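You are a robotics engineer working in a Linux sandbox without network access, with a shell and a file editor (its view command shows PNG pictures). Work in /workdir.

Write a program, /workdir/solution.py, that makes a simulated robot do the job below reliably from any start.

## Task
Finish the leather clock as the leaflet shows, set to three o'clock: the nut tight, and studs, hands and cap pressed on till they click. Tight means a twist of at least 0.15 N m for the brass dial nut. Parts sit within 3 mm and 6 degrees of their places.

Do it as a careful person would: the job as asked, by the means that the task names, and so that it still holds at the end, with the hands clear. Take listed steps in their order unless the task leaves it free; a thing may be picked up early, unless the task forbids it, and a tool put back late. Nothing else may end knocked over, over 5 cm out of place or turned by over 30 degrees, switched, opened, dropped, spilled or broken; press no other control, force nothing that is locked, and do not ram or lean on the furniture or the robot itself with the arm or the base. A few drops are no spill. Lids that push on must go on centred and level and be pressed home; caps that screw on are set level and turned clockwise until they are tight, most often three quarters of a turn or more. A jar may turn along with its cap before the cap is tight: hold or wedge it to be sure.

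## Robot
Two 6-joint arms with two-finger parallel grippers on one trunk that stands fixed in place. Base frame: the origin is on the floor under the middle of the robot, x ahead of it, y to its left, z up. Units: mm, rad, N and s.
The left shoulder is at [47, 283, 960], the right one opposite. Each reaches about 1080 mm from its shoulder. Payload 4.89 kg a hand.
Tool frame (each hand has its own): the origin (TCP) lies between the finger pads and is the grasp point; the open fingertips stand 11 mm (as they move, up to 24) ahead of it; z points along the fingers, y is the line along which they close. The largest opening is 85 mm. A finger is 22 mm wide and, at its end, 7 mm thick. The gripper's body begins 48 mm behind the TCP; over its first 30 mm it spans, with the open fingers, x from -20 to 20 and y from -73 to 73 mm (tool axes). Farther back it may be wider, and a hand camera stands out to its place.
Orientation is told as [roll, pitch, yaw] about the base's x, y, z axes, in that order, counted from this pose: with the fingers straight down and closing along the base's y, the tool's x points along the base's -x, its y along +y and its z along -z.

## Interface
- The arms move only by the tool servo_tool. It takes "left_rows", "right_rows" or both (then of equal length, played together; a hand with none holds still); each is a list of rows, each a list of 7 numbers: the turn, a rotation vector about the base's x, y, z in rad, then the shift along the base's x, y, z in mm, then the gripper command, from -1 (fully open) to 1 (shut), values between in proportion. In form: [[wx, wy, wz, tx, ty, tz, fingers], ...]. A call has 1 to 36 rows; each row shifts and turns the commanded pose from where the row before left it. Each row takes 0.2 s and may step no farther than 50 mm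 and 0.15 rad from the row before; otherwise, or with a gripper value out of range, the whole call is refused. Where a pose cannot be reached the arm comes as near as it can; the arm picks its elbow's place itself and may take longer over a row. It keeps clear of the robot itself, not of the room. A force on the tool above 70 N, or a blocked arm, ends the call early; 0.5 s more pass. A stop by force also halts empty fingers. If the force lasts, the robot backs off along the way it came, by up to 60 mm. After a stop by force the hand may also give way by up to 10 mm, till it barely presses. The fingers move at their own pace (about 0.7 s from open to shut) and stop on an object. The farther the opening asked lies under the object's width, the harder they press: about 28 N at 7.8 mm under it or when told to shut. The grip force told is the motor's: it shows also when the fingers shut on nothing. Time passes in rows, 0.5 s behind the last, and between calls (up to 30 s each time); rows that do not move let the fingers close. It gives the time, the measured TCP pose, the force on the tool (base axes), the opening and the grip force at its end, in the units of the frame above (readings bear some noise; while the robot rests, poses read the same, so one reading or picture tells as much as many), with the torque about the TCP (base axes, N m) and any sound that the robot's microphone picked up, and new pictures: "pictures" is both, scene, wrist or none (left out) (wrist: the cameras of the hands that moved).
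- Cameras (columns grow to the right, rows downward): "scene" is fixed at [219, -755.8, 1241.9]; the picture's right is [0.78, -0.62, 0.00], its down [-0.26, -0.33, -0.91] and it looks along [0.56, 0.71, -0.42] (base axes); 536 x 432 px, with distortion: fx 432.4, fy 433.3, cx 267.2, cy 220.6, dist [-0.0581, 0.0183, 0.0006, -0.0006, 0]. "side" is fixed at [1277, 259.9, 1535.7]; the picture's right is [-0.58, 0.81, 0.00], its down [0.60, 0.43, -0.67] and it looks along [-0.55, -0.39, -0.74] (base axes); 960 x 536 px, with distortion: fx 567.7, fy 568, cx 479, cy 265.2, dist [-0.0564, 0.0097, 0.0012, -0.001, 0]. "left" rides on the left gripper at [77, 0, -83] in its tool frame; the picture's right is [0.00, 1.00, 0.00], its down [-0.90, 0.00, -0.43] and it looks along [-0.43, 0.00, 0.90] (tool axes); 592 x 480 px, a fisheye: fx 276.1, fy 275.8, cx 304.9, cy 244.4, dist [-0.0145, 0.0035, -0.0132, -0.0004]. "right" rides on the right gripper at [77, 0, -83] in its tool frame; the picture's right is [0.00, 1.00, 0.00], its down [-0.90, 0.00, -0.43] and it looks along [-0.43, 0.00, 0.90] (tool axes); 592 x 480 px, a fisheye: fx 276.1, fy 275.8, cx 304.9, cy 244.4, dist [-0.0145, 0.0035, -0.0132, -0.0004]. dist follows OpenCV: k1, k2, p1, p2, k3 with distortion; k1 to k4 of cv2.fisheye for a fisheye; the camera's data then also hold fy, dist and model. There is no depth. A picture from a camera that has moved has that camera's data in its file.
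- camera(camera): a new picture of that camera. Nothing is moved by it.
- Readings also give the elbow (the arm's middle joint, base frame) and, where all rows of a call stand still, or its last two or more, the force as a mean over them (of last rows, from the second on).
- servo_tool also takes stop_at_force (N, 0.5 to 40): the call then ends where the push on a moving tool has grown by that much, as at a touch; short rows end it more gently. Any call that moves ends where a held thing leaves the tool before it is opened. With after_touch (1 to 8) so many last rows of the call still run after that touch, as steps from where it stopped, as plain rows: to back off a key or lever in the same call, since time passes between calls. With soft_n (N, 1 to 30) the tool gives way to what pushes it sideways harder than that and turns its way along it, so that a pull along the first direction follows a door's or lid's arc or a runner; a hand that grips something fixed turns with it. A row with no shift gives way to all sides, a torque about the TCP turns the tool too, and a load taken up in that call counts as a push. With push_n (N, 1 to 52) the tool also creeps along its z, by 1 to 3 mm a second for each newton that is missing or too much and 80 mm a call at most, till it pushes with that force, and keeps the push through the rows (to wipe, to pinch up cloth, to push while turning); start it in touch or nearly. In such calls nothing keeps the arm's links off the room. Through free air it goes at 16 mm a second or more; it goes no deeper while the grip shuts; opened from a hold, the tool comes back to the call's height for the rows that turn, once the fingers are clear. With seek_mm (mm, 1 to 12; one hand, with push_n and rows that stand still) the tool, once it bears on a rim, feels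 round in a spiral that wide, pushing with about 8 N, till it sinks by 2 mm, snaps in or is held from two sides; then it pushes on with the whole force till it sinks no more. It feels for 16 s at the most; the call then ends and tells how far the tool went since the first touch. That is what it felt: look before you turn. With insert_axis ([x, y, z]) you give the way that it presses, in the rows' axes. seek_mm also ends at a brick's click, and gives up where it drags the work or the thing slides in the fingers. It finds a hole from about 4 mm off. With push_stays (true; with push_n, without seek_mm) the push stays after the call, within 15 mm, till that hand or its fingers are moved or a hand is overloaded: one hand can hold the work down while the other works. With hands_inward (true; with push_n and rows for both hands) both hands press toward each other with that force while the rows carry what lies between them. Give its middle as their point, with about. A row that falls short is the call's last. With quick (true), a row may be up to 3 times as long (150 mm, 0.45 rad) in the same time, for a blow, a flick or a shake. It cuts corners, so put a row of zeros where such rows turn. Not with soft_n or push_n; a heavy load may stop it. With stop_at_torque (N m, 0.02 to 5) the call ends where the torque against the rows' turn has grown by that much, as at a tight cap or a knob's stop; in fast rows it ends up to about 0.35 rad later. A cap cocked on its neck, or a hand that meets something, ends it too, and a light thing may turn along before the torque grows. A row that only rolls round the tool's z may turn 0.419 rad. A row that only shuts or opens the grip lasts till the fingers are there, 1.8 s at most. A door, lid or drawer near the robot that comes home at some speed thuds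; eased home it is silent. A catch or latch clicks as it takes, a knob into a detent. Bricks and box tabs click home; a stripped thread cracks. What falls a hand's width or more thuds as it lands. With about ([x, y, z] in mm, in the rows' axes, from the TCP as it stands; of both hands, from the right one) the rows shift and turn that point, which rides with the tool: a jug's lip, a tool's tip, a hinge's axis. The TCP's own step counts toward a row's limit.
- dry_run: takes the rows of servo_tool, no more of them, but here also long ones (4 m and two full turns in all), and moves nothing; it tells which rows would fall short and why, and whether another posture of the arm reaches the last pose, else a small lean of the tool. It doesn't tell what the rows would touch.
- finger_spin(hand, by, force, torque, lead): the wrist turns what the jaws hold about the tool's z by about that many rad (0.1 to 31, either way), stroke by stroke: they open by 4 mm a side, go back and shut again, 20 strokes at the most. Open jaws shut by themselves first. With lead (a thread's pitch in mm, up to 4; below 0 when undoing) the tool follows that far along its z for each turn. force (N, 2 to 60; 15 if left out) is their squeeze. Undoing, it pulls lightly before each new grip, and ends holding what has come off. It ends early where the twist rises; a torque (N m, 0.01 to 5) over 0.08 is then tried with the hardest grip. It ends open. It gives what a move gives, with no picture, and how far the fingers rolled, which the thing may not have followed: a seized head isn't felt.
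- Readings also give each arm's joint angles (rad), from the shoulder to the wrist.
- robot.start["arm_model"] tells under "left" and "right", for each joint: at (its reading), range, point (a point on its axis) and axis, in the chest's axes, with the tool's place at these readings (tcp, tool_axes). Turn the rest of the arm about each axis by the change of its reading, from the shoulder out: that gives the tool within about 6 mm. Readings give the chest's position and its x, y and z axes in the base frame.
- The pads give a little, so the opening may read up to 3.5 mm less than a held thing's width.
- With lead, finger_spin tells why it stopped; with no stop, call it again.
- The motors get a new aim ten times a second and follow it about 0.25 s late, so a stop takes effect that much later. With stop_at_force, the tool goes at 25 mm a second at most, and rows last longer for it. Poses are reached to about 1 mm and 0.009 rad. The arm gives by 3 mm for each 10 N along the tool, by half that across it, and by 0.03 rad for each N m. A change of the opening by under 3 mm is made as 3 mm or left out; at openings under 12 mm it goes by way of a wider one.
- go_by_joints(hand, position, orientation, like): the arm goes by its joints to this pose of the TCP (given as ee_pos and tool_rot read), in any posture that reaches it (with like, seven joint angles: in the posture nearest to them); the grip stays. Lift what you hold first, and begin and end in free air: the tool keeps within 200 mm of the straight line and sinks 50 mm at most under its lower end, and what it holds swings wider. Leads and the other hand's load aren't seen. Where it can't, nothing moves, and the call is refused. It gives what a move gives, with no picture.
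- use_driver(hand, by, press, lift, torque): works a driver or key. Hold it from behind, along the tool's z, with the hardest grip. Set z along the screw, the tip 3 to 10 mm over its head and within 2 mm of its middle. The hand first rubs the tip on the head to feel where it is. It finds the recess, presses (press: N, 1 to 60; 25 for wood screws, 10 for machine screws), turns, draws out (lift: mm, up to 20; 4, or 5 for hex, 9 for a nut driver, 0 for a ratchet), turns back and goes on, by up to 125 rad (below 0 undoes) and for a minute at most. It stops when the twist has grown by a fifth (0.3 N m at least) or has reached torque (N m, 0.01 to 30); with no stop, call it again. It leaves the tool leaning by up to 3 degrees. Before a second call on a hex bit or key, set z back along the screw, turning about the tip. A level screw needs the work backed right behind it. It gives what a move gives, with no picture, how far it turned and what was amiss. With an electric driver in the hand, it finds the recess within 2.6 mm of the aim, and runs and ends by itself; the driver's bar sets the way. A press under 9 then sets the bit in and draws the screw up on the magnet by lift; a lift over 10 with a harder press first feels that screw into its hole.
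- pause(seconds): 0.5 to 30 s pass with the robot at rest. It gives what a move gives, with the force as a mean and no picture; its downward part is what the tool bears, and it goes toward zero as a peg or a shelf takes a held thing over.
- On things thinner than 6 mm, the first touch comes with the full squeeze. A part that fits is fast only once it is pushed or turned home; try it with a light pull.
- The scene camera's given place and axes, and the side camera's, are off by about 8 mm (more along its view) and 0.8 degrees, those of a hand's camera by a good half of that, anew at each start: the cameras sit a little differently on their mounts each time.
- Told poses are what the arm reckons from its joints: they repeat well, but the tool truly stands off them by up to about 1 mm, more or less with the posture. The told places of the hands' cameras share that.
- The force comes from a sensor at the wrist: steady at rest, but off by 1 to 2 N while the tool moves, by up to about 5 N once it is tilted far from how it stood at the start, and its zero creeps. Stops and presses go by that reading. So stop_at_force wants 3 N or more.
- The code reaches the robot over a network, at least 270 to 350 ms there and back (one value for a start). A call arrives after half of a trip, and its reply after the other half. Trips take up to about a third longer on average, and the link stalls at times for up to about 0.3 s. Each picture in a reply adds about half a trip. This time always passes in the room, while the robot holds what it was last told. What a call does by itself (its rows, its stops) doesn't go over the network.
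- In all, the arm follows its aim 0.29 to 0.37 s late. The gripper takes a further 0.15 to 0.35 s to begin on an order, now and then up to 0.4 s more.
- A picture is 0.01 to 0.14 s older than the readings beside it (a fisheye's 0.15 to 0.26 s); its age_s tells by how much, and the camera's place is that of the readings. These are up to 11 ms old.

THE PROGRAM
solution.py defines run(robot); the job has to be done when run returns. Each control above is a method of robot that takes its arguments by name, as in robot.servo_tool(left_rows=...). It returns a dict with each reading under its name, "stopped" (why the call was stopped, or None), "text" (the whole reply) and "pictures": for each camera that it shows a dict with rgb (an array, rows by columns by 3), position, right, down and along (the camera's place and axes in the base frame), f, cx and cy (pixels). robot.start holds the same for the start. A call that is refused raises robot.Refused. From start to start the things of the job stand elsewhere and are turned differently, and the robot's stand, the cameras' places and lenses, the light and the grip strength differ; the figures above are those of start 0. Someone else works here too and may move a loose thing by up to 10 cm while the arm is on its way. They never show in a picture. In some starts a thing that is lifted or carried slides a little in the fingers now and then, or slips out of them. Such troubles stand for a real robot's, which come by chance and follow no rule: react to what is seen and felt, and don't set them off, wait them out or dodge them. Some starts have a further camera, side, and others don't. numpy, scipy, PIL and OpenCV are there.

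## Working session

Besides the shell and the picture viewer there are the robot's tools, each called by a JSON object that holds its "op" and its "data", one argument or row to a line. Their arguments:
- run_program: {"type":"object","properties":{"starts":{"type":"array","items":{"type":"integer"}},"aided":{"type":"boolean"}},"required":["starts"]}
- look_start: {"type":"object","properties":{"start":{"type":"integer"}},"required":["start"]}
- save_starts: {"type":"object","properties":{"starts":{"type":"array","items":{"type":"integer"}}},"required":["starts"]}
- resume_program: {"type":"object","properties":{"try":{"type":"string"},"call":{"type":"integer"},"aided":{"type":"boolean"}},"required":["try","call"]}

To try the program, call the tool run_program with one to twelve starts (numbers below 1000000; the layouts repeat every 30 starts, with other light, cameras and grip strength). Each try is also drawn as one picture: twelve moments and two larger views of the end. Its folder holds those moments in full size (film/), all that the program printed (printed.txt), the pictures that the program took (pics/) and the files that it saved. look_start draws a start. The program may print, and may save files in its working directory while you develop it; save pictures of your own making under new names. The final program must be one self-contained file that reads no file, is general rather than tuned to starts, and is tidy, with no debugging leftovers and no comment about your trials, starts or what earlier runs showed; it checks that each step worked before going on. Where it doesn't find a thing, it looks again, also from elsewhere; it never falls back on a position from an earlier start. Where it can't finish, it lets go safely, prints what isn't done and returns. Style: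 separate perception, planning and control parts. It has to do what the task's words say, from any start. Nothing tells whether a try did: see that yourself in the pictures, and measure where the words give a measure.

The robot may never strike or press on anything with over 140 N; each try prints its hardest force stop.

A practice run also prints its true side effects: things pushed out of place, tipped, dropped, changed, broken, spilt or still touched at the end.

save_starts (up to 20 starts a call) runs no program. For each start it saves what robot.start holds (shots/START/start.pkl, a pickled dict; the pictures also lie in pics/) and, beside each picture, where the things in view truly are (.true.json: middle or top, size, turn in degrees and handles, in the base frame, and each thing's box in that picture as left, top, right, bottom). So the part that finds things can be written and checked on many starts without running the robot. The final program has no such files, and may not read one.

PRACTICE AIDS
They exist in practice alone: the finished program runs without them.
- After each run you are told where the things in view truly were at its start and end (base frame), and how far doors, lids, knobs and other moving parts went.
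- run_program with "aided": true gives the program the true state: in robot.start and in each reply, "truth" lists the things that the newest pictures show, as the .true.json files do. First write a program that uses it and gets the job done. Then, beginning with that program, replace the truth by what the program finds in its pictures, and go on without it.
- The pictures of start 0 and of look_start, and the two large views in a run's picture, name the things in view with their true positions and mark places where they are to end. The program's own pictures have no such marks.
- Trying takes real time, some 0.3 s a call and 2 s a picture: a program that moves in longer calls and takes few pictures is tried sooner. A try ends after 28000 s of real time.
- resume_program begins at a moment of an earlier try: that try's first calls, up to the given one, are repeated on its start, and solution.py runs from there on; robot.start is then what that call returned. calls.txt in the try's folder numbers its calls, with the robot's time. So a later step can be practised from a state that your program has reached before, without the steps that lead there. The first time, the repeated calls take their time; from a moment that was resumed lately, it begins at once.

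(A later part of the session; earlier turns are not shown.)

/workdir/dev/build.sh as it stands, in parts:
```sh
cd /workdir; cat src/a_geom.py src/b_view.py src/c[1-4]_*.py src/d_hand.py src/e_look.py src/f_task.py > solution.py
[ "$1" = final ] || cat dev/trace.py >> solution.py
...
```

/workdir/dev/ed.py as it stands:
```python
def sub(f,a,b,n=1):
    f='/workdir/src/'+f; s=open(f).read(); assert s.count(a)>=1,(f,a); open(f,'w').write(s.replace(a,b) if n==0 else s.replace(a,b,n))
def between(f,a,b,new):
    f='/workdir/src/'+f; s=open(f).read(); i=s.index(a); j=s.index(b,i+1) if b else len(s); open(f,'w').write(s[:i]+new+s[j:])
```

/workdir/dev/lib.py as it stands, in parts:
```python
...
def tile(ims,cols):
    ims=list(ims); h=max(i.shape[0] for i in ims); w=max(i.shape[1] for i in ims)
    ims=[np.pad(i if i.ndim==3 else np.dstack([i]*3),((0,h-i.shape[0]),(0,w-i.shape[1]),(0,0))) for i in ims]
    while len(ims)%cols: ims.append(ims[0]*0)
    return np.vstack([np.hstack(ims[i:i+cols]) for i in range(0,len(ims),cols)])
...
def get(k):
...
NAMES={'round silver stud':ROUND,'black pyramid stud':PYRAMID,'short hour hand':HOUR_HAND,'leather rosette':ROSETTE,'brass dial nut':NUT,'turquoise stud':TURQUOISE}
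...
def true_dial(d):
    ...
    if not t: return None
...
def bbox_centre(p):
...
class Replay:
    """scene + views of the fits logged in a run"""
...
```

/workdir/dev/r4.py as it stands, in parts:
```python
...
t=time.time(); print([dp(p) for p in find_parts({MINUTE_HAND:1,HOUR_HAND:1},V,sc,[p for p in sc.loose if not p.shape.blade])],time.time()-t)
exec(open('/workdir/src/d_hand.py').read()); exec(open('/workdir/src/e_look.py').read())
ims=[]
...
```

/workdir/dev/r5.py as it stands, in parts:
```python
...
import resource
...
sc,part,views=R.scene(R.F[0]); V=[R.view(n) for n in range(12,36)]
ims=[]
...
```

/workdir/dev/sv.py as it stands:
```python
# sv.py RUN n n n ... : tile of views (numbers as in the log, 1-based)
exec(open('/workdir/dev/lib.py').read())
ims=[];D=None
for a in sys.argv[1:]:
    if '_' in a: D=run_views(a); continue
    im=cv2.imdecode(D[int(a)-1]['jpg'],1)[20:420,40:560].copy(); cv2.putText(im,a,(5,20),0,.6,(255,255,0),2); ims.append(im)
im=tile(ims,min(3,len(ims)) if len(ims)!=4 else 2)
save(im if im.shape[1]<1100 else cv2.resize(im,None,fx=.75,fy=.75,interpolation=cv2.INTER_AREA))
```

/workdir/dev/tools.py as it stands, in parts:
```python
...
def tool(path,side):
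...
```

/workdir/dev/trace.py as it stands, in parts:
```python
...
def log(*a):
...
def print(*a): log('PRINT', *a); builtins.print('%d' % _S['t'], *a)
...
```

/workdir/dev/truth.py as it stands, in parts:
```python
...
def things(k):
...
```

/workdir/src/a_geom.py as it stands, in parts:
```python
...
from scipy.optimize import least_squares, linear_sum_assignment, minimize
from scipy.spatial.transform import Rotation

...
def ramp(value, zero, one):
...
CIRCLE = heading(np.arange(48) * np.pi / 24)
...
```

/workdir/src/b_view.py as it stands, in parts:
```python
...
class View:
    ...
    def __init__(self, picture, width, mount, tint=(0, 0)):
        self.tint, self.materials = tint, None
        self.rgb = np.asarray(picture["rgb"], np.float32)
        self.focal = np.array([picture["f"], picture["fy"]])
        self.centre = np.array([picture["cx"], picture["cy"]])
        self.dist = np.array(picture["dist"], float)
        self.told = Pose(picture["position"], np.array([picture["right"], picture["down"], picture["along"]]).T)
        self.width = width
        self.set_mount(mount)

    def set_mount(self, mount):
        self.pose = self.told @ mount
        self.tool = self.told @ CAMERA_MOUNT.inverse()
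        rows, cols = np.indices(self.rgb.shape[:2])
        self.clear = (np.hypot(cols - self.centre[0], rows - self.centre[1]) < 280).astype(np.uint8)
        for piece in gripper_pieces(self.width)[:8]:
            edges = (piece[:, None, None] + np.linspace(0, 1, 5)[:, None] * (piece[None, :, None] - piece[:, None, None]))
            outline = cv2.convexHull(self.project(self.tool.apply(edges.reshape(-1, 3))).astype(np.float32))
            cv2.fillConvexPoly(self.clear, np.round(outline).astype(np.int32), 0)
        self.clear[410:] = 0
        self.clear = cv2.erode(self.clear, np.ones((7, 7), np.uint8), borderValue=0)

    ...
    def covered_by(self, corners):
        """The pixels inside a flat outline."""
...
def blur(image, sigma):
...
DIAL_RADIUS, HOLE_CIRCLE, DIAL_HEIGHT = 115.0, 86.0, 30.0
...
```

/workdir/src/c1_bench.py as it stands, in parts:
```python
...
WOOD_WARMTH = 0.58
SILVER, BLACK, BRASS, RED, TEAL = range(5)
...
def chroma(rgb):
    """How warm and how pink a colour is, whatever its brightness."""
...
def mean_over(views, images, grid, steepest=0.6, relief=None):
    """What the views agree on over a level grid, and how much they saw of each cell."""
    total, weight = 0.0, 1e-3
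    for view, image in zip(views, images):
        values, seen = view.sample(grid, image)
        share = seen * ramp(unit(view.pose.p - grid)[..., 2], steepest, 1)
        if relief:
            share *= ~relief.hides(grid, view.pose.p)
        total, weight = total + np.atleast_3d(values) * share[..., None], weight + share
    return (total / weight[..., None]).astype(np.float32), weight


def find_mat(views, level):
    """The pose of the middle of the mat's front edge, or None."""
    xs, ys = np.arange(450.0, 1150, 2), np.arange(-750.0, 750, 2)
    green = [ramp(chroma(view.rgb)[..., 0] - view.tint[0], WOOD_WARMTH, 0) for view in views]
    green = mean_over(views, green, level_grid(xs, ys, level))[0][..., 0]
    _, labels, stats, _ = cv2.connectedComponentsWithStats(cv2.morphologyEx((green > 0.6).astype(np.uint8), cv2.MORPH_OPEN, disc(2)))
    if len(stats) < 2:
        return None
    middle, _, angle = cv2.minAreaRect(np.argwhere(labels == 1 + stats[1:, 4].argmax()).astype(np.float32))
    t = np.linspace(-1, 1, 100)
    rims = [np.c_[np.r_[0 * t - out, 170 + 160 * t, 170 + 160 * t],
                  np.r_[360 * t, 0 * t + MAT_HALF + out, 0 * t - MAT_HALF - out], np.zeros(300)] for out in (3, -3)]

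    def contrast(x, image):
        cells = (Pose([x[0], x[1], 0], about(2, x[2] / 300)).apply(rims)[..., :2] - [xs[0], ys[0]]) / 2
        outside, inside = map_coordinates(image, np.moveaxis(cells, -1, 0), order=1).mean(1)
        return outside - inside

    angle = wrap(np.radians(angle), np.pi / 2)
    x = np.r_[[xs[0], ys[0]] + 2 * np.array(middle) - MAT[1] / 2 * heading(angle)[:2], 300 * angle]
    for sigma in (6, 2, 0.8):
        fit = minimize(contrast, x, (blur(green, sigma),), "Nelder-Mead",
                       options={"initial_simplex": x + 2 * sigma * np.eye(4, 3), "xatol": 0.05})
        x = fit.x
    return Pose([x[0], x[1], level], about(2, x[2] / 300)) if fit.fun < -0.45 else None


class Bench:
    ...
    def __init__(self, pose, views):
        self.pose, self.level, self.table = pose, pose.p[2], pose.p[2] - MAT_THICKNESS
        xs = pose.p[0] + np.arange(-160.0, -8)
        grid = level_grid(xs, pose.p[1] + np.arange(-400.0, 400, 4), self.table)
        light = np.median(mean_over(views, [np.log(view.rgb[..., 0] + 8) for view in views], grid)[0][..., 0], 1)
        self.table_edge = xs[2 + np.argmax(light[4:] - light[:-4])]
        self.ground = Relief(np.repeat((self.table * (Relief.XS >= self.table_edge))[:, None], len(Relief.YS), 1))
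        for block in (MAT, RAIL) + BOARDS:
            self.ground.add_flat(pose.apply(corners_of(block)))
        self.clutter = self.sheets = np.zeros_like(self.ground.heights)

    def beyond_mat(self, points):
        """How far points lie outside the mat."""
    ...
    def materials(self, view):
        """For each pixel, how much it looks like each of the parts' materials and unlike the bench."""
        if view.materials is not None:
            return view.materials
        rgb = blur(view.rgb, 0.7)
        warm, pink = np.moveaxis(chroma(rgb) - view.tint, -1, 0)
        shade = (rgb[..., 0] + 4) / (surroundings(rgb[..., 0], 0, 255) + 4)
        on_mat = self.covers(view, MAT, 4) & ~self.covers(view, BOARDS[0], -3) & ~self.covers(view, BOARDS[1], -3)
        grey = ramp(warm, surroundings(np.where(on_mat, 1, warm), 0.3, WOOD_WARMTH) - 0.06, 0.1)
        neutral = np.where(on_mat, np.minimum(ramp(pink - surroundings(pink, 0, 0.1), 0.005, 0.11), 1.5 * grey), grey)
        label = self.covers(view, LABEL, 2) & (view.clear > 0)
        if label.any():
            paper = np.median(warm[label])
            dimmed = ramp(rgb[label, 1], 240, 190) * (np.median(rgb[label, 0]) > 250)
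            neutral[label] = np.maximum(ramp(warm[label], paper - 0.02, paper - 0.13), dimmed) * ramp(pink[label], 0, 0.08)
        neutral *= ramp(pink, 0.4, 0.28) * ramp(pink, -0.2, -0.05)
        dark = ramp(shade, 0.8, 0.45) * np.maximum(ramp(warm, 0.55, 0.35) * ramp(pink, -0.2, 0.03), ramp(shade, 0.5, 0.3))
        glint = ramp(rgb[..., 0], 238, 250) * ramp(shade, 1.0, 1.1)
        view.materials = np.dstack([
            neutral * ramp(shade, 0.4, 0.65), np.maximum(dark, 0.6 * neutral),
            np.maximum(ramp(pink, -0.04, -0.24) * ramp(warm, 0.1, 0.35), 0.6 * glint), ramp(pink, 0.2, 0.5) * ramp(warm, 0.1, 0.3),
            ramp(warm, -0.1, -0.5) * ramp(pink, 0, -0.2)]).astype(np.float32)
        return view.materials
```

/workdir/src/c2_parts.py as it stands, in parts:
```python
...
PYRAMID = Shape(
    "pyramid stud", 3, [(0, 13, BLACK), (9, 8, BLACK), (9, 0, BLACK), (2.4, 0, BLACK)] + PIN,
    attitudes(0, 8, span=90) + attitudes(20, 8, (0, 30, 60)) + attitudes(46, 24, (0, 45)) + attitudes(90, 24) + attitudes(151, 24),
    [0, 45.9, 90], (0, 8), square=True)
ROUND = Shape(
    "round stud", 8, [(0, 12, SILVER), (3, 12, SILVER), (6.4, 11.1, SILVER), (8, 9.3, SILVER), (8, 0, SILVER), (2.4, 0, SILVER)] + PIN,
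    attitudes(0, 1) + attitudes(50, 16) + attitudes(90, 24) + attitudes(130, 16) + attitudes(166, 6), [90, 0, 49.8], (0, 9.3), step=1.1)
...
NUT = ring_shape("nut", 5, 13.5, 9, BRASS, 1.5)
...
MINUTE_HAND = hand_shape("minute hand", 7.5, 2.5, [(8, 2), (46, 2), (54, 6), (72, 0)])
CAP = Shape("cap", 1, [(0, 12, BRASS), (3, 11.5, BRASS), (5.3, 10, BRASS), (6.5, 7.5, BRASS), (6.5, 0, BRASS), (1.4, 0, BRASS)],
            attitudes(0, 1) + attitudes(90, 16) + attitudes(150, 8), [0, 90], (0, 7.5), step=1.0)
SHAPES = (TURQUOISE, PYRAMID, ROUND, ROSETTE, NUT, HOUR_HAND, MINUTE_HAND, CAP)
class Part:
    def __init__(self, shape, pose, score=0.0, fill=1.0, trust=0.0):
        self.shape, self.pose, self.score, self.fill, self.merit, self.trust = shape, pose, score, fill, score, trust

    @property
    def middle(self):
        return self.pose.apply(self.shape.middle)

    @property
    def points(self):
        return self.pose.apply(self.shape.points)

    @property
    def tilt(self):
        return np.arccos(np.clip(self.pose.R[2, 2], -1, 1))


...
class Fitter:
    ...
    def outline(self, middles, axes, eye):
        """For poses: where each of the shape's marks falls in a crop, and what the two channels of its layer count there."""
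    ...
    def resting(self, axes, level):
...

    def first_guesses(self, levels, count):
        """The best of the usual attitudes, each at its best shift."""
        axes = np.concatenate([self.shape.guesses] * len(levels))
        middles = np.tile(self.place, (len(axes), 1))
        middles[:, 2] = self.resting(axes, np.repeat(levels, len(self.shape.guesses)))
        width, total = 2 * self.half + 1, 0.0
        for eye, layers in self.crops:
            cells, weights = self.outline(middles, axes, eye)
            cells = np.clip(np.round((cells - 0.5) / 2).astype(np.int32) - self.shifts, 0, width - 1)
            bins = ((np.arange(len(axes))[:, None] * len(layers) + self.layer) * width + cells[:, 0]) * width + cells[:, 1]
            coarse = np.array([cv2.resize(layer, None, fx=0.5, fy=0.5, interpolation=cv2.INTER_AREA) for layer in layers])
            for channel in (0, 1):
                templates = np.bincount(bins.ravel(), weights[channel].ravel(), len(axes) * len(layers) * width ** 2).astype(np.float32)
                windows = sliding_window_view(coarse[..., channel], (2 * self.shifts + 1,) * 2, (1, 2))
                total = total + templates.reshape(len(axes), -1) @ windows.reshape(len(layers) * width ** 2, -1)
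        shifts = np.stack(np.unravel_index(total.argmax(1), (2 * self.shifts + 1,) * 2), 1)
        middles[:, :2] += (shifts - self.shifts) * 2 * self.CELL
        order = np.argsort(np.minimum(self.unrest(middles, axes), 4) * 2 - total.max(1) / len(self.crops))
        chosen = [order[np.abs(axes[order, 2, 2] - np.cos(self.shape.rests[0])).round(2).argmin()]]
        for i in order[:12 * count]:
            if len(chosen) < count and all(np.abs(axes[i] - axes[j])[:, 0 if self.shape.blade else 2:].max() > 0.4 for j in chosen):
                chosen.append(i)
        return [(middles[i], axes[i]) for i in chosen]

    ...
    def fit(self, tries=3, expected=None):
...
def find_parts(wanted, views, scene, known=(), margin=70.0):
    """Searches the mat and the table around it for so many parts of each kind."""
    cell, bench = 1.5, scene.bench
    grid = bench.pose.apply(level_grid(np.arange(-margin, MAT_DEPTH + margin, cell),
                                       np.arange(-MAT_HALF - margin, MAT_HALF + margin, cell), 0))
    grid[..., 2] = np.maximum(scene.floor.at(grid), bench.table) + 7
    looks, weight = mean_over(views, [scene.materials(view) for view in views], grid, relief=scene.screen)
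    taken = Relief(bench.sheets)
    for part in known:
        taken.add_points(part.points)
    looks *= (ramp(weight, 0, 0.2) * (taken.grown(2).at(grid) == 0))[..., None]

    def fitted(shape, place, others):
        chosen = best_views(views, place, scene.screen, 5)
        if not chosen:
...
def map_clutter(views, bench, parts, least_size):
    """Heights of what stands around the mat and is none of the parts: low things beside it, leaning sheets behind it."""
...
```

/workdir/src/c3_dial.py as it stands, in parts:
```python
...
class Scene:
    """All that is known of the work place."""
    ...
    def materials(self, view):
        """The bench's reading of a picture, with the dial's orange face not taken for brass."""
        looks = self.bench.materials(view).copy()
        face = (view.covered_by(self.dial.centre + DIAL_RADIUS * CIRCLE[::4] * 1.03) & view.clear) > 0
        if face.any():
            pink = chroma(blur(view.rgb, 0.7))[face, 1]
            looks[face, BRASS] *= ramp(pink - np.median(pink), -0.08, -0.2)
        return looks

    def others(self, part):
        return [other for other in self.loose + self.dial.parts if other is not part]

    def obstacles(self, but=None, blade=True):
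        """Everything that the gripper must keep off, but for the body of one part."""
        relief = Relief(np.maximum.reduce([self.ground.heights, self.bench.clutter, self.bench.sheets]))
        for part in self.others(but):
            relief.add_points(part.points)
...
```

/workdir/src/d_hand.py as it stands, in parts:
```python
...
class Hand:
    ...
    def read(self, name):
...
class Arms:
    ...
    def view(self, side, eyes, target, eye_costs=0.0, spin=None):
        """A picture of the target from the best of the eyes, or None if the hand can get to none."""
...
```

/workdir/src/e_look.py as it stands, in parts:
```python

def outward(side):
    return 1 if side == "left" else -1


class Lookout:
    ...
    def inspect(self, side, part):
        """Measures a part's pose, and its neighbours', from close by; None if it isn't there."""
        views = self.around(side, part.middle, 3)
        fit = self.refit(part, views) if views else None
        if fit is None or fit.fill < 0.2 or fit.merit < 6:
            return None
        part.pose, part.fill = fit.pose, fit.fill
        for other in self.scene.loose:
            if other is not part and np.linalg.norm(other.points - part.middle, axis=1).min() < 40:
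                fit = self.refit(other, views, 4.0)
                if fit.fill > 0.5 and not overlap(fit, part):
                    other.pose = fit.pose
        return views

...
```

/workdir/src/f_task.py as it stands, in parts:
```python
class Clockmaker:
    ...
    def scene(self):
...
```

```bash
cd /workdir && python - <<'EOF'
exec(open('/workdir/dev/ed.py').read())
sub('a_geom.py','from scipy.spatial.transform','from scipy.sparse import csr_matrix\nfrom scipy.spatial.transform')
sub('b_view.py','''        self.tint, self.materials = tint, None
        self.rgb = np.asarray(picture["rgb"], np.float32)
''','''        self.tint, self.pixels, self.readings = tint, np.asarray(picture["rgb"], np.uint8), {}
''')
sub('b_view.py','''    def set_mount(self, mount):''','''    @property
    def rgb(self):
        return self.pixels.astype(np.float32)

    def reading(self, key, read):
        """An image of values from 0 to 1 that is worked out once and kept in little room."""
        if key not in self.readings:
            self.readings[key] = np.round(255 * read(self)).astype(np.uint8)
        return self.readings[key] * np.float32(1 / 255)

    def set_mount(self, mount):''')
sub('b_view.py','rows, cols = np.indices(self.rgb.shape[:2])','rows, cols = np.indices(self.pixels.shape[:2])')
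sub('c1_bench.py','''        """For each pixel, how much it looks like each of the parts' materials and unlike the bench."""
        if view.materials is not None:
            return view.materials
''','''        """For each pixel, how much it looks like each of the parts' materials and unlike the bench."""
        return view.reading("bench", self.read_materials)

    def read_materials(self, view):
''')
sub('c1_bench.py','''        glint = ramp(rgb[..., 0], 238, 250) * ramp(shade, 1.0, 1.1)
        view.materials = np.dstack([''','''        glint = ramp(rgb.min(-1), 190, 222) * ramp(shade, 1.02, 1.1) * ~label
        return np.dstack([''')
sub('c1_bench.py','0.6 * glint)','0.8 * glint)')
sub('c1_bench.py''''''''',''']).astype(np.float32)
        return view.materials''','])')
sub('c1_bench.py','green = [ramp(chroma(view.rgb)[..., 0] - view.tint[0], WOOD_WARMTH, 0) for view in views]','green = (ramp(chroma(view.rgb)[..., 0] - view.tint[0], WOOD_WARMTH, 0) for view in views)')
sub('c1_bench.py','[np.log(view.rgb[..., 0] + 8) for view in views]','(np.log(view.rgb[..., 0] + 8) for view in views)')
sub('c2_parts.py','mean_over(views, [scene.materials(view) for view in views], grid','mean_over(views, map(scene.materials, views), grid')
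between('c3_dial.py','        looks = self.bench.materials(view).copy()','    def others','''        looks = self.bench.materials(view)
        looks[..., BRASS] *= view.reading(tuple(self.dial.centre // 3), self.unlike_face)
        return looks

    def unlike_face(self, view):
        face = (view.covered_by(self.dial.centre + DIAL_RADIUS * CIRCLE[::4] * 1.03) & view.clear) > 0
        unlike = np.ones(face.shape, np.float32)
        if face.any():
            rgb = blur(view.rgb, 0.7)[face]
            pink = chroma(rgb)[:, 1]
            unlike[face] = np.maximum(ramp(pink - np.median(pink), -0.08, -0.2), ramp(rgb[:, 2], 190, 222))
        return unlike

''')
between('c2_parts.py','    def first_guesses','        shifts = np.stack','''    def scores_by_shift(self, middles, axes):
        """The poses' scores at every shift within the leeway, on a coarse grid."""
        width, total = 2 * self.half + 1, np.zeros((len(axes), (2 * self.shifts + 1) ** 2))
        for eye, layers in self.crops:
            coarse = np.array([cv2.resize(layer, None, fx=0.5, fy=0.5, interpolation=cv2.INTER_AREA) for layer in layers])
            windows = sliding_window_view(np.moveaxis(coarse, -1, 0), (2 * self.shifts + 1,) * 2, (2, 3)).reshape(2, -1, total.shape[1])
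            for first in range(0, len(axes), 120):
                some = np.s_[first:first + 120]
                cells, weights = self.outline(middles[some], axes[some], eye)
                cells = np.clip(np.round((cells - 0.5) / 2).astype(np.int32) - self.shifts, 0, width - 1)
                bins = (self.layer * width + cells[:, 0]) * width + cells[:, 1]
                for weight, window in zip(weights, windows):
                    starts = np.arange(len(bins) + 1) * bins.shape[1]
                    total[some] += csr_matrix((weight.ravel(), bins.ravel(), starts), (len(bins), len(window))) @ window
        return total / len(self.crops)

    def first_guesses(self, levels, count):
        """The best of the usual attitudes, each at its best shift."""
        axes = np.concatenate([self.shape.guesses] * len(levels))
        middles = np.tile(self.place, (len(axes), 1))
        middles[:, 2] = self.resting(axes, np.repeat(levels, len(self.shape.guesses)))
        total = self.scores_by_shift(middles, axes)
''')
sub('c2_parts.py','* 2 - total.max(1) / len(self.crops))','* 2 - total.max(1))')
sub('e_look.py','''        if fit is None or fit.fill < 0.2 or fit.merit < 6:
''','''        among_clutter = fit and self.scene.bench.beyond_mat(fit.middle) > 8
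        if fit is None or fit.merit < 6 or fit.fill < (SURE_FILL.get(part.shape, 0.65) if among_clutter else 0.2):
''')
sub('e_look.py','''

def outward(side):''','''

SURE_FILL = {ROUND: 0.45, PYRAMID: 0.5, CAP: 0.55}


def outward(side):''')
EOF
grep -n "\.materials\b" src/*.py | grep -v "def \|materials(" ; sed -i 's/^ims=\[\]$/ims=[]; print(rss())/' dev/r5.py; python dev/r5.py | cut -c1-160 | grep -v '^$'
```

```text
src/c2_parts.py:340:    looks, weight = mean_over(views, map(scene.materials, views), grid, relief=scene.screen)
loaded 116
202
nut [731.18  62.46 748.61] tilt 0 x[ 0.99 -0.12 -0.  ] score 460 fill 0.66 merit 434 crowd 0.016561014363433997
nut [871.21 278.81 740.11] tilt 0 x[-0.96  0.26  0.  ] score 366 fill 0.53 merit 236 crowd 0.22427211446775347
244
46.58433818817139 345
['nut [731.16  62.48 748.61] tilt 0 x[ 0.99 -0.12 -0.  ] score 459 fill 0.66 merit 433']
         2148135 function calls in 46.584 seconds
   Ordered by: internal time
   List reduced from 293 to 8 due to restriction <8>
   ncalls  tottime  percall  cumtime  percall filename:lineno(function)
    10535   11.766    0.001   16.558    0.002 /workdir/src/c2_parts.py:161(outline)
     2190   11.255    0.005   11.255    0.005 {built-in method scipy.sparse._sparsetools.csr_matvecs}
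    14792    3.674    0.000    3.674    0.000 {remap}
     1888    2.033    0.001   18.582    0.010 /workdir/src/c2_parts.py:186(scores)
    56398    1.448    0.000    1.448    0.000 {method 'reduce' of 'numpy.ufunc' objects}
   107140    1.412    0.000    1.412    0.000 {built-in method numpy.array}
    22384    1.338    0.000    2.326    0.000 /workdir/src/c1_bench.py:32(at)
```

```bash
cd /workdir && python - <<'EOF'
exec(open('/workdir/dev/ed.py').read())
sub('c2_parts.py','''                    starts = np.arange(len(bins) + 1) * bins.shape[1]
                    total[some] += csr_matrix((weight.ravel(), bins.ravel(), starts), (len(bins), len(window))) @ window
''','''                    used = weight != 0
                    starts = np.r_[0, np.cumsum(used.sum(1))]
                    total[some] += csr_matrix((weight[used], bins[used], starts), (len(bins), len(window)), np.float32) @ window
''')
EOF
python dev/r5.py | cut -c1-160 | grep -v '^$' | sed -n '6,7p;11,14p'; cat dev/fd.sh dev/find_test.py; grep -A3 -B3 "no longer\|would not" runs/022_start1/log.txt | head -20 | cut -c1-150; grep -B28 -A3 "would not" runs/022_start28/log.txt | grep -v "follow 4" | cut -c1-150
```

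```text
42.57289528846741 337
['nut [731.16  62.48 748.61] tilt 0 x[ 0.99 -0.12 -0.  ] score 459 fill 0.66 merit 433']
   ncalls  tottime  percall  cumtime  percall filename:lineno(function)
    10535   12.351    0.001   17.321    0.002 /workdir/src/c2_parts.py:161(outline)
    14792    3.837    0.000    3.837    0.000 {remap}
     2190    3.432    0.002    3.432    0.002 {built-in method scipy.sparse._sparsetools.csr_matvecs}
export OMP_NUM_THREADS=1 OPENBLAS_NUM_THREADS=1; python dev/find_test.py 1 2 3 5 7 9 11 13 & python dev/find_test.py 14 15 17 22 26 27 28; wait
exec(open('/workdir/dev/lib.py').read())
for k in [int(a) for a in sys.argv[1:]]:
    D,cal,V,B=scene(k); t0=time.time()
    S=[d for d in D if d['tag']=='survey']; dial=[true_dial(x) for x in S if true_dial(x)][-1]
    B.clutter,B.sheets=map_clutter(V,B,[])
    rel=Relief(np.maximum(B.ground.heights,B.sheets)); dial.draw(rel); rel=rel.grown(2)
    F=find_parts({s:s.count for s in SHAPES},V,B,rel); dt=time.time()-t0
    B.clutter=np.maximum(*map_clutter(V,B,F))
    T=[t for t in things(k) if t['name'] in NAMES]; out=[]
    for t in T:
        c=[p for p in F if p.shape is NAMES[t['name']]]; p=min(c,key=lambda p:np.linalg.norm(bbox_centre(p)-t['centre'])) if c else None
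        if p is None or np.linalg.norm(bbox_centre(p)-t['centre'])>5: out.append(('MISS',t['name'],t['centre']))
        elif abs(np.degrees(p.tilt)-t['tilt'])>15: out.append((t['name'][:7],t['tilt'],int(np.degrees(p.tilt))))
    print(k,len(F),'%.0fs'%dt,'minfill %.2f merit %d'%(min(p.fill for p in F),min(p.merit for p in F)),out,[(p.shape.name[:3],p.middle.round().tolist(),int(np.degrees(p.tilt)),round(float(p.fill),2)) for p in F if p.shape in(CAP,MINUTE_HAND)],flush=True)
    xs,ys=np.arange(1100.,560,-1.6),np.arange(560.,-620,-1.6); im=mosaic0(V,xs,ys,750).astype(np.float32); G=level_grid(xs,ys,0)
    h=Relief(B.clutter).at(G); im[...,0]+=(h>0)*50; im[...,2]+=np.clip(h-B.table-42,0,200)
    for p in F:
        q=np.c_[(560-p.points[:,1]),(1100-p.points[:,0])]/1.6; cv2.polylines(im,[cv2.convexHull(q.astype(np.int32))],True,(255,0,0),1); cv2.putText(im,'%s%.1f'%(p.shape.name[:2],p.fill),tuple((q.mean(0)+[8,0]).astype(int).tolist()),0,.35,(0,0,160),1)
    save(im,'f%d'%k); pickle.dump(([(p.shape.name,p.pose.p,p.pose.R) for p in F],B.clutter),open('/tmp/found%d.pkl'%k,'wb'))
  660 c243 SEAT round stud at 2 o'clock real 1322
  673 c249   fit round stud [ 973.5 -225.   752.2] tilt 90 b-65 fill 0.67 merit 93 moved 4.8 truth d[ 0.2 -0.7 -0.2] tilt 90 v74
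  673 c249   move right cost 1.21 risk 1.20 el 78 lean 95 w 20.00 28.00 rest [683.5 179.8 754. ] tilt 90 
  683 c252 PRINT round stud at 2 o'clock: the round stud is no longer where it was; trying again
  686 c254   find_dial [ 811.3 -129.8  773.9] 357.87 v76
  702 c260   fit round stud [ 786.1 -331.9  752.1] tilt 90 b159 fill 0.74 merit 109 moved 3.6 truth d[ 0.1 -0.7 -0.1] tilt 90 v79
  702 c260   move right cost 2.81 risk 0.32 el 90 lean 90 w 16 24.00 rest [ 661.5 -451.3  750.7] tilt 49 
--
 1859 c685     follow 4 err [ 0.8 -0.1 -0.1] tool [-0.6  0.3  0.3] dF [0.4 0.4 0.2] STOP
 1877 c693   fit round stud [ 669.1 -290.2  754.2] tilt 49 b-32 fill 0.69 merit 75 moved 0.6 truth d[ 0.5 -1.5 -0.6] tilt 50 v194
 1877 c693   move right cost 0.74 risk 0.73 el 35 lean 4 w 16 24.00 seat 
 1888 c696 PRINT round stud at 11 o'clock: the round stud is no longer where it was; trying again
 1893 c698   find_dial [ 811.4 -129.9  773.9] 358.01 v196
 1906 c704   fit round stud [ 669.  -290.3  754.2] tilt 49 b-30 fill 0.79 merit 90 moved 0.2 truth d[ 0.6 -1.2 -0.6] tilt 50 v199
 1906 c704   move right cost 1.05 risk 0.69 el 40 lean 0 w 16 24.00 seat 
--
 2260 c841   fit nut [750.2  56.3 754.2] tilt 17 b31 fill 0.49 merit 77 moved 8.8 truth d[-18.2   5.7  -6.2] tilt 0 v233
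 2283 c848   fit nut [755.9  50.5 750.5] tilt 26 b48 fill 0.47 merit 155 moved 9.0 truth d[-23.9  11.5  -2.5] tilt 0 v236
 2283 c848   move left cost 3.10 risk 0.88 el 63 lean 0 w 27.00 35.00 rest [681.7  54.4 744.6] tilt 0 
 2295 c851 PRINT nut: the nut is no longer where it was; trying again
 1556 c533     miss [-1.3 -0.3  7.7]
 1565 c538     miss [ 0.4 -1.7  6.9]
 1570 c541     miss [-0.3  0.5  7.6]
 1571 c542     follow  err [-1.5  0.8  0.7] tool [-0.  -1.7 -0.7] dF [-0.2  0.4 -1.3] 
 1578 c546     miss [-0.4  0.9  7.6]
 1587 c551     miss [-1.6 -2.1  6.3]
 1595 c556     miss [-1.1  0.3  7.8]
 1604 c561     miss [1.7 0.2 7.1]
 1613 c566     miss [0.9 1.3 7.3]
 1621 c571     miss [-0.   1.7  8.3]
 1630 c576     miss [-1.   0.4  8.2]
 1638 c581     miss [-1.   0.8  7.8]
 1647 c586     miss [-0.3  1.6  8.8]
 1655 c591     miss [ 2.2 -0.6  7.7]
 1662 c595     miss [-0.8 -1.6  6.7]
 1666 c597 PRINT round stud at 2 o'clock: it would not go in; trying again
 1683 c604   find_dial [833.1 -69.5 773.1] 99.57 v131
 1700 c610   fit round stud [ 771.3 -282.4  751.3] tilt 90 b-117 fill 0.92 merit 135 moved 0.6 truth d[-0.1 -0.1  0.7] tilt 90 v134
 1700 c610   move right cost 2.89 risk 0.14 el 79 lean 80 w 16 24.00 rest [ 660.2 -375.4  749.9] tilt 49 
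```

```bash
cd /workdir && grep -B62 "would not" runs/022_start28/log.txt | head -30 | cut -c1-150; cat > dev/find_test.py <<'EOF'
exec(open('/workdir/dev/lib.py').read())
for k in [int(a) for a in sys.argv[1:]]:
    D,cal,V,B=scene(k); t0=time.time()
    S=[d for d in D if d['tag']=='survey']; dial=[true_dial(x) for x in S if true_dial(x)][-1]
    B.clutter,B.sheets=map_clutter(V,B,[],90); sc=Scene(B,dial)
    F=find_parts({s:s.count for s in SHAPES},V,sc); dt=time.time()-t0
    T=[t for t in things(k) if t['name'] in NAMES]; out=[]
    for t in T:
        c=[p for p in F if p.shape is NAMES[t['name']]]; p=min(c,key=lambda p:np.linalg.norm(bbox_centre(p)-t['centre'])) if c else None
        if p is None or np.linalg.norm(bbox_centre(p)-t['centre'])>8: out.append(('MISS',t['name'],t['centre']))
    print(k,len(F),'%.0fs'%dt,'minfill %.2f merit %d'%(min(p.fill for p in F),min(p.merit for p in F)),out,[(p.shape.name[:3],int(np.degrees(p.tilt)),round(float(p.fill),2)) for p in F if p.shape in(CAP,MINUTE_HAND,NUT)],flush=True)
EOF
sh dev/fd.sh; python dev/sv.py 022_start1 75 195 022_start28 126 127 128 129
```

```text
 1290 c432   fit round stud [ 794.4 -252.7  750.3] tilt 177 b77 fill 0.91 merit 176 moved 0.8 truth d[-1.4  0.9 -0.3] tilt 180 v116
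 1290 c432   move right cost 2.05 risk 2.04 el 86 lean 179 w 16.00 24.00 rest [ 717.7 -213.   757.2] tilt 177 
 1307 c435   last look [ 0.1 -0.1  0. ] offset [ 1.1 -0.5 -0.2] v117
 1318 c439   held [-3.4  0.  15.2] vs plan [-0.2  0.   0.4] w 15.60
 1346 c450   fit round stud [ 716.8 -212.3  750.3] tilt 176 b91 fill 0.96 merit 187 moved 1.5 truth d[-0.8  0.6 -0.3] tilt 180 v120
 1346 c450   move right cost 9.83 risk 1.26 el 31 lean 119 w 16 24.00 rest [ 659.5 -374.1  755.7] tilt 90 
 1369 c454   last look [-0.3  0.1  0. ] offset [ 0.9 -0.6  0.2] v121
 1382 c459   held [-1.7  0.  19.1] vs plan [0.2 0.  0.2] w 15.60
 1416 c470   fit round stud [ 662.5 -379.2  751.3] tilt 90 b-59 fill 0.77 merit 113 moved 0.3 truth d[-0.5 -0.3  0.7] tilt 90 v124
 1416 c470   move right cost 2.86 risk 0.12 el 79 lean 80 w 16 24.00 rest [ 660.2 -375.4  749.9] tilt 49 
 1429 c473   last look [ 0.1 -0.4  0. ] offset [ 1.  -0.6 -0.1] v125
 1441 c478   held [ 7.3  0.  22. ] vs plan [-0.3  0.  -0. ] w 15.60
 1451 c481     follow 4 err [-0.4  0.1  0.7] tool [-0.  -0.3 -0.8] dF [0.5 0.  1. ] STOP
 1467 c489   fit round stud [ 661.4 -378.5  753.4] tilt 49 b-60 fill 0.97 merit 111 moved 1.4 truth d[ 0.1 -0.2  0.2] tilt 50 v128
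 1467 c489   move right cost 1.18 risk 0.91 el 25 lean 14 w 16 24.00 seat 
 1477 c492   last look [-0.2  0.3  0. ] offset [ 0.7 -0.4 -0.1] v129
 1489 c497   held [-6.6  0.  25.5] vs plan [ 0.7  0.  -0.2] w 15.60
 1497 c500   hole [0. 0. 0.]
 1500 c501     follow 10 err [-0.2 -1.9  8.5] tool [ 0.6  0.9 -8.6] dF [ 0.3 -0.7  0.5] STOP
 1502 c502     follow  err [-0.1 -1.2  8.3] tool [ 1.1  0.7 -8.3] dF [-3.3 -3.3 12.1] 
 1503 c503     follow  err [1.5 1.1 2.4] tool [ 2.3  0.6 -1.9] dF [4.8 3.8 3.3] 
 1506 c504     follow 4 err [0.9 0.9 5.4] tool [ 2.6  0.2 -4.9] dF [ -2.2  -0.7 -15.2] STOP
 1506 c504     miss [0.9 0.9 7.2]
 1513 c508     follow 4 err [ 0.  -0.4  5. ] tool [ 1.   0.2 -4.9] dF [-0.1  0.2  0.3] STOP
 1513 c508     miss [-0.2 -0.6  6.8]
 1522 c513     follow 4 err [ 1.  -0.2  5.2] tool [ 1.7  0.9 -4.9] dF [-0.2 -0.4  0.4] STOP
 1522 c513     miss [0.5 0.3 7. ]
 1530 c518     follow 4 err [0.4 0.2 5.5] tool [ 1.8  0.3 -5.2] dF [-0.5 -0.5  1. ] STOP
 1530 c518     miss [-0.3  0.7  7.3]
 1539 c523     follow 4 err [0.2 0.3 5.1] tool [ 1.6 -0.  -4.8] dF [0.4 0.2 1.3] STOP
1 17 37s minfill 0.64 merit 103 [('MISS', 'round silver stud', [975.0, -221.0, 752.0])] [('min', 0, 0.87), ('nut', 0, 0.64), ('cap', 0, 0.81)]
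14 17 41s minfill 0.47 merit 45 [] [('nut', 0, 0.94), ('min', 0, 1.05), ('cap', 0, 0.88)]
2 17 38s minfill 0.57 merit 83 [] [('nut', 2, 0.83), ('min', 0, 0.82), ('cap', 0, 0.79)]
15 17 38s minfill 0.63 merit 85 [] [('min', 0, 1.03), ('nut', 0, 0.64), ('cap', 0, 0.77)]
3 17 38s minfill 0.51 merit 53 [('MISS', 'short hour hand', [633.0, -145.0, 752.0])] [('nut', 6, 0.92), ('min', 1, 0.97), ('cap', 2, 0.51)]
17 17 40s minfill 0.54 merit 111 [] [('nut', 0, 0.91), ('min', 0, 0.95), ('cap', 0, 0.62)]
22 17 32s minfill 0.51 merit 34 [('MISS', 'round silver stud', [654.0, -95.0, 752.0])] [('nut', 30, 0.94), ('min', 0, 1.02), ('cap', 0, 0.68)]
5 17 39s minfill 0.58 merit 86 [] [('nut', 0, 0.89), ('min', 0, 0.95), ('cap', 0, 0.86)]
7 17 35s minfill 0.72 merit 80 [] [('nut', 0, 0.87), ('min', 8, 0.98), ('cap', 0, 0.85)]
26 17 37s minfill 0.50 merit 57 [] [('nut', 0, 0.8), ('min', 0, 1.03), ('cap', 0, 0.65)]
9 17 37s minfill 0.51 merit 52 [] [('nut', 0, 0.95), ('min', 0, 0.95), ('cap', 0, 0.7)]
27 17 39s minfill 0.57 merit 103 [] [('nut', 39, 0.96), ('min', 6, 0.74), ('cap', 0, 0.57)]
11 17 39s minfill 0.62 merit 77 [('MISS', 'round silver stud', [985.0, 383.0, 743.0])] [('min', 0, 1.06), ('nut', 0, 0.88), ('cap', 0, 0.88)]
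28 17 41s minfill 0.60 merit 85 [] [('nut', 0, 0.93), ('min', 0, 0.92), ('cap', 0, 0.74)]
13 17 39s minfill 0.55 merit 58 [] [('nut', 0, 0.89), ('min', 0, 0.8), ('cap', 0, 0.7)]
```

View /workdir/v/a.png

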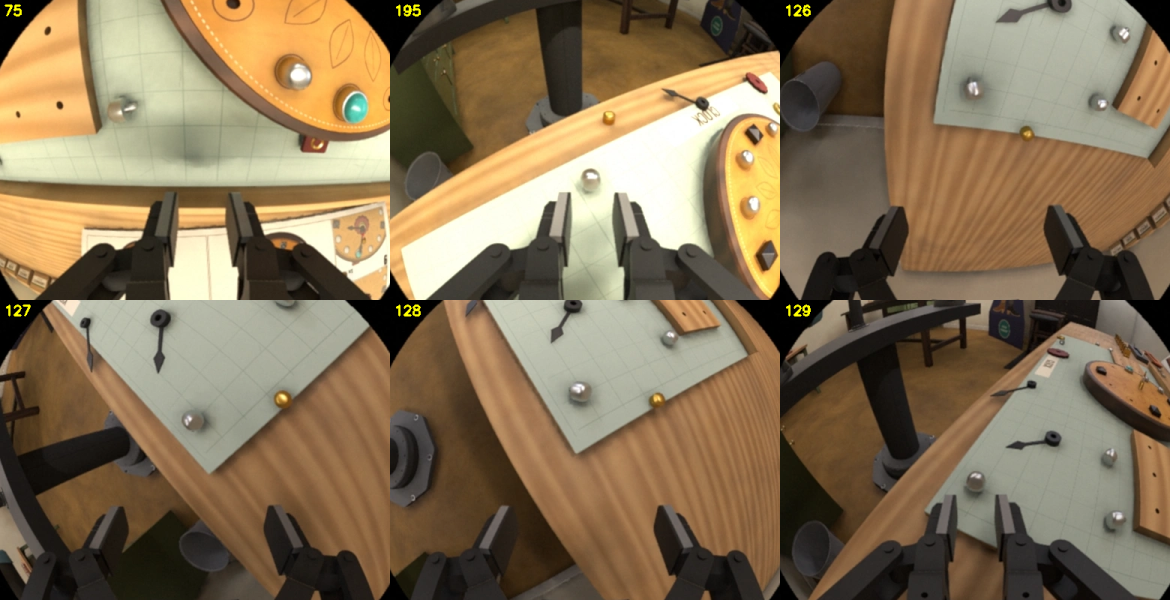

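```bash
cd /workdir && python dev/sv.py 022_start28 130 131; sed -n '498,504p' runs/022_start28/calls.txt; cat > dev/r7.py <<'EOF'
exec(open('/workdir/dev/lib.py').read())
R=Replay('022_start28'); v=R.view(129); print(v.tool.p,v.tool.R,v.width)
for t in R.D[129]['truth']: print(t['name'],t['centre'],t.get('tilt'),t['yaw'])
EOF
python dev/r7.py
```

```text
498 1494.4 s servo_tool
499 1496.6 s servo_tool
500 1497.2 s camera
501 1500.0 s servo_tool
502 1501.7 s servo_tool
503 1503.3 s servo_tool
504 1506.2 s servo_tool
[895.31 -22.43 841.02] [[ 0.56  0.81  0.15]
 [ 0.78 -0.58  0.21]
 [ 0.26 -0.   -0.97]] 15.6
leather clock dial [830.0, -58.0, 778.0] 0 9.0
leather rosette [649.0, 36.0, 748.0] 0 -18.0
turquoise stud [818.0, 16.0, 776.0] 0 70.0
round silver stud [795.0, 293.0, 752.0] 90 -95.0
round silver stud [862.0, 12.0, 775.0] 0 166.0
black pyramid stud [747.0, -83.0, 776.0] 0 9.0
round silver stud [750.0, 355.0, 743.0] 90 -25.0
round silver stud [787.0, -356.0, 752.0] 90 -70.0
black pyramid stud [917.0, -54.0, 776.0] 0 100.0
round silver stud [773.0, -279.0, 752.0] 90 -24.0
round silver stud [899.0, -14.0, 775.0] 0 -7.0
black pyramid stud [846.0, -153.0, 776.0] 0 -80.0
round silver stud [640.0, 150.0, 752.0] 90 179.0
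round silver stud [895.0, -21.0, 818.0] 1 10.0
brass dial nut [625.0, 232.0, 748.0] 0 17.0
short hour hand [687.0, -300.0, 748.0] 0 -139.0
```

View /workdir/v/a.png

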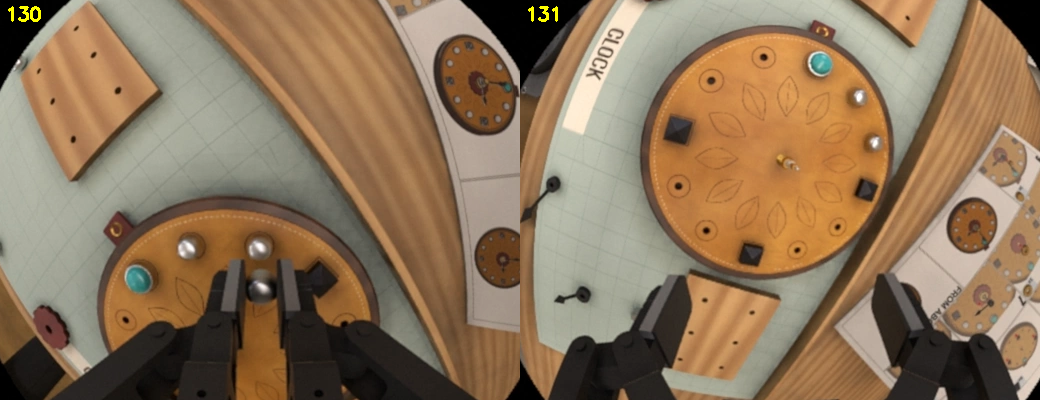

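```bash
cd /workdir && sed -n '/SEAT round stud at 2/,/c432/p' runs/022_start28/log.txt | cut -c1-160; echo ...; sed -n '/c610/,/SEAT round stud at 4/p' runs/022_start28/log.txt | grep -v "last look\|held" | cut -c1-160 | head -30; grep -h pushed runs/022_*/log.txt | awk '{print $4, $6}' | sort -k1,1n -k2,2n | tr '\n' ';'
```

```text
  907 c302 SEAT round stud at 2 o'clock real 1542
  923 c308   fit round stud [978.8 142.8 742.8] tilt 90 b-86 fill 0.74 merit 98 moved 0.6 truth d[0.5 0.2 0.2] tilt 90 v86
  923 c308   move left cost 2.69 risk 0 el 71 lean 86 w 0.00 0.00 pull [18.   5.2  0. ]
  930 c311   last look [-0.3 -0.1  0. ] offset [0.1 0.3 0.1] v87
  938 c313     follow 3 err [-0.3  0.2  2.7] tool [ 0.7 -0.2 -2.7] dF [ 0.2 -0.3  0.4] STOP
  956 c321   fit round stud [979.1 142.8 742.9] tilt 90 b-84 fill 0.77 merit 103 moved 18.5 truth d[0.3 0.2 0.1] tilt 90 v90
  956 c321   move left cost 2.62 risk 0 el 72 lean 100 w 0.00 0.00 pull [23.1 -3.5  0. ]
  967 c324   last look [-0.  0.  0.] offset [ 0.  -0.1  0.3] v91
  974 c326     follow 3 err [0.1 0.6 4. ] tool [-1.1  0.1 -3.9] dF [0.1 0.1 0.2] STOP
  994 c334   fit round stud [978.6 145.2 744.9] tilt 49 b4 fill 0.94 merit 77 moved 24.4 truth d[3.5 2.  0.7] tilt 90 v94
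  994 c334   move left cost 2.82 risk 0 el 72 lean 66 w 0.00 0.00 pull [ 18.  -10.7   0. ]
 1003 c337   last look [ 0.1 -0.   0. ] offset [-0.   0.1  0.2] v95
 1034 c347   fit round stud [987.5 131.3 741. ] tilt 178 b-84 fill 1.32 merit 257 moved 10.4 truth d[ 0.5  0.6 -0. ] tilt 180 v98
 1034 c347   move left cost 4.55 risk 4.54 el 75 lean 165 w 16.00 20.00 rest [705.7 207.3 757.1] tilt 178 
 1044 c350   last look [0.1 0.1 0. ] offset [0.3 0.1 0.5] v99
 1054 c354   held [ 7.6 -0.  18.2] vs plan [-0.4  0.   0.6] w 15.60
 1086 c365   fit round stud [706.  207.2 749.8] tilt 178 b115 fill 1.02 merit 198 moved 0.7 truth d[-0.  -0.1  0.2] tilt 180 v102
 1086 c365   move left cost 9.92 risk 1.35 el 28 lean 119 w 16 24.00 rest [ 659.5 -374.1  755.7] tilt 90 
 1103 c367     follow  err [ 1.3 -2.8 -0. ] tool [-1.4  0.7 -2.6] dF [-1.8  1.1 -2.1] 
 1107 c369   last look [0.2 0.3 0. ] offset [-0.   0.4  0.1] v103
 1117 c373   held [-2.4  0.  18.7] vs plan [-0.5  0.  -0.2] w 15.60
 1158 c385   fit round stud [ 663.4 -378.8  751.3] tilt 90 b-60 fill 0.72 merit 108 moved 1.1 truth d[-0.4  0.3  0.7] tilt 90 v106
 1158 c385   move right cost 2.87 risk 0.12 el 79 lean 80 w 16 24.00 rest [ 660.2 -375.4  749.9] tilt 49 
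 1171 c388   last look [ 0.3 -0.5  0. ] offset [ 0.9 -0.7 -0.2] v107
 1184 c393   held [ 7.4  0.  21.9] vs plan [-0.2  0.  -0.2] w 15.60
 1193 c396     follow 4 err [ 0.2 -0.4  0.9] tool [-0.8 -0.  -0.6] dF [-0.4  0.2  0.3] STOP
 1210 c404   fit round stud [ 662.2 -378.8  753.4] tilt 49 b-60 fill 0.96 merit 110 moved 0.7 truth d[-0.7  0.1  0.2] tilt 51 v110
 1210 c404   move right cost 1.18 risk 0.91 el 25 lean 14 w 16 24.00 seat 
 1220 c407   last look [0.  0.3 0. ] offset [ 1.  -0.4 -0.5] v111
 1230 c411   held [-7.5  0.  25.6] vs plan [-0.3  0.  -0.2] w 15.60
 1237 c414   hole [ 0.7 -0.9  0. ]
 1247 c418     follow 4 err [ 0.5 -0.   3.4] tool [ 1.1  0.4 -3.3] dF [ 0.2  0.7 -0.6] STOP
 1247 c418   in at [ 0.5 -0.   5.2] tool [0.3 0.5 0.1] gap 1.80 pecks 0 w 15.60 v112
 1268 c425    heard snap
 1268 c425     follow 22 err [-0.3 -0.6 13.4] tool [ -2.5  -0.5 -13.2] dF [-6.  -2.6 20.4] 
 1270 c426   pushed 22 height None
 1290 c432   fit round stud [ 794.4 -252.7  750.3] tilt 177 b77 fill 0.91 merit 176 moved 0.8 truth d[-1.4  0.9 -0.3] tilt 180 v116
...
 1700 c610   fit round stud [ 771.3 -282.4  751.3] tilt 90 b-117 fill 0.92 merit 135 moved 0.6 truth d[-0.1 -0.1  0.7] tilt 90 v134
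 1700 c610   move right cost 2.89 risk 0.14 el 79 lean 80 w 16 24.00 rest [ 660.2 -375.4  749.9] tilt 49 
 1733 c620     follow 4 err [ 0.1 -0.2  0.9] tool [-0.7 -0.  -0.7] dF [-0.2 -0.6  0.4] STOP
 1754 c628   fit round stud [ 784.5 -357.   751.3] tilt 90 b-160 fill 0.81 merit 118 moved 0.3 truth d[-1.2 -0.3  0.7] tilt 90 v138
 1754 c628   move right cost 3.04 risk 0.11 el 90 lean 90 w 16 24.00 rest [ 721.7 -215.   749.9] tilt 49 
 1811 c647   fit round stud [ 717.5 -213.4  753.4] tilt 49 b149 fill 0.98 merit 109 moved 0.8 truth d[-1.1  1.   0.2] tilt 50 v142
 1811 c647   move right cost 1.37 risk 0.93 el 50 lean 10 w 16 24.00 seat 
 1823 c649     follow  err [ 1.9 -2.2 -0.5] tool [1.8 1.  2.1] dF [1.  0.5 0.4] 
 1844 c658   hole [0. 0. 0.]
 1847 c659     follow 10 err [ 0.6 -0.3  8.6] tool [-1.8 -0.6 -8.4] dF [-0.2  0.1  0.7] STOP
 1849 c660     follow  err [ 0.7 -0.3  8.4] tool [-1.8 -0.7 -8.2] dF [-1.1 -1.  13.2] 
 1851 c661     follow  err [1.4 0.2 1.9] tool [-1.5 -0.7 -1.7] dF [3.1 0.9 1.6] 
 1854 c662     follow 4 err [-0.1 -0.1  2.9] tool [-0.4  0.  -2.9] dF [ -2.6  -0.1 -14.1] STOP
 1854 c662   in at [-0.1 -0.1  4.7] tool [ 0.2  0.  -0. ] gap 1.80 pecks 20 w 15.60 v144
 1872 c670     follow 22 err [ 0.4  0.6 13.9] tool [ -3.5   0.5 -13.5] dF [-1.7 -0.2  3.5] STOP
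 1874 c671   pushed 22 height -1.28
 1889 c677     follow 26 err [-0.2  0.  15.7] tool [ -3.1   0.  -15.4] dF [-2.1 -1.   3.8] STOP
 1891 c678   pushed 26 height -1.72
 1891 c678 SEAT round stud at 4 o'clock real 2308
6 -1.04;6 -0.83;6 -0.66;6 -0.66;6 -0.01;22 -1.28;22 -1.18;22 -1.14;22 -1.08;22 -1.06;22 -1.02;22 -1.02;22 -1.00;22 -0.99;22 -0.98;22 -0.89;22 -0.81;22 -0.80;22 -0.76;22 -0.73;22 -0.73;22 -0.70;22 -0.68;22 -0.66;22 -0.64;22 -0.61;22 -0.56;22 -0.52;22 -0.50;22 -0.49;22 -0.43;22 -0.43;22 -0.42;22 -0.40;22 -0.37;22 -0.36;22 -0.34;22 -0.33;22 -0.29;22 -0.23;22 -0.19;22 -0.11;22 -0.07;22 -0.05;22 -0.02;22 None;22 0.08;22 0.10;26 -1.72;
```

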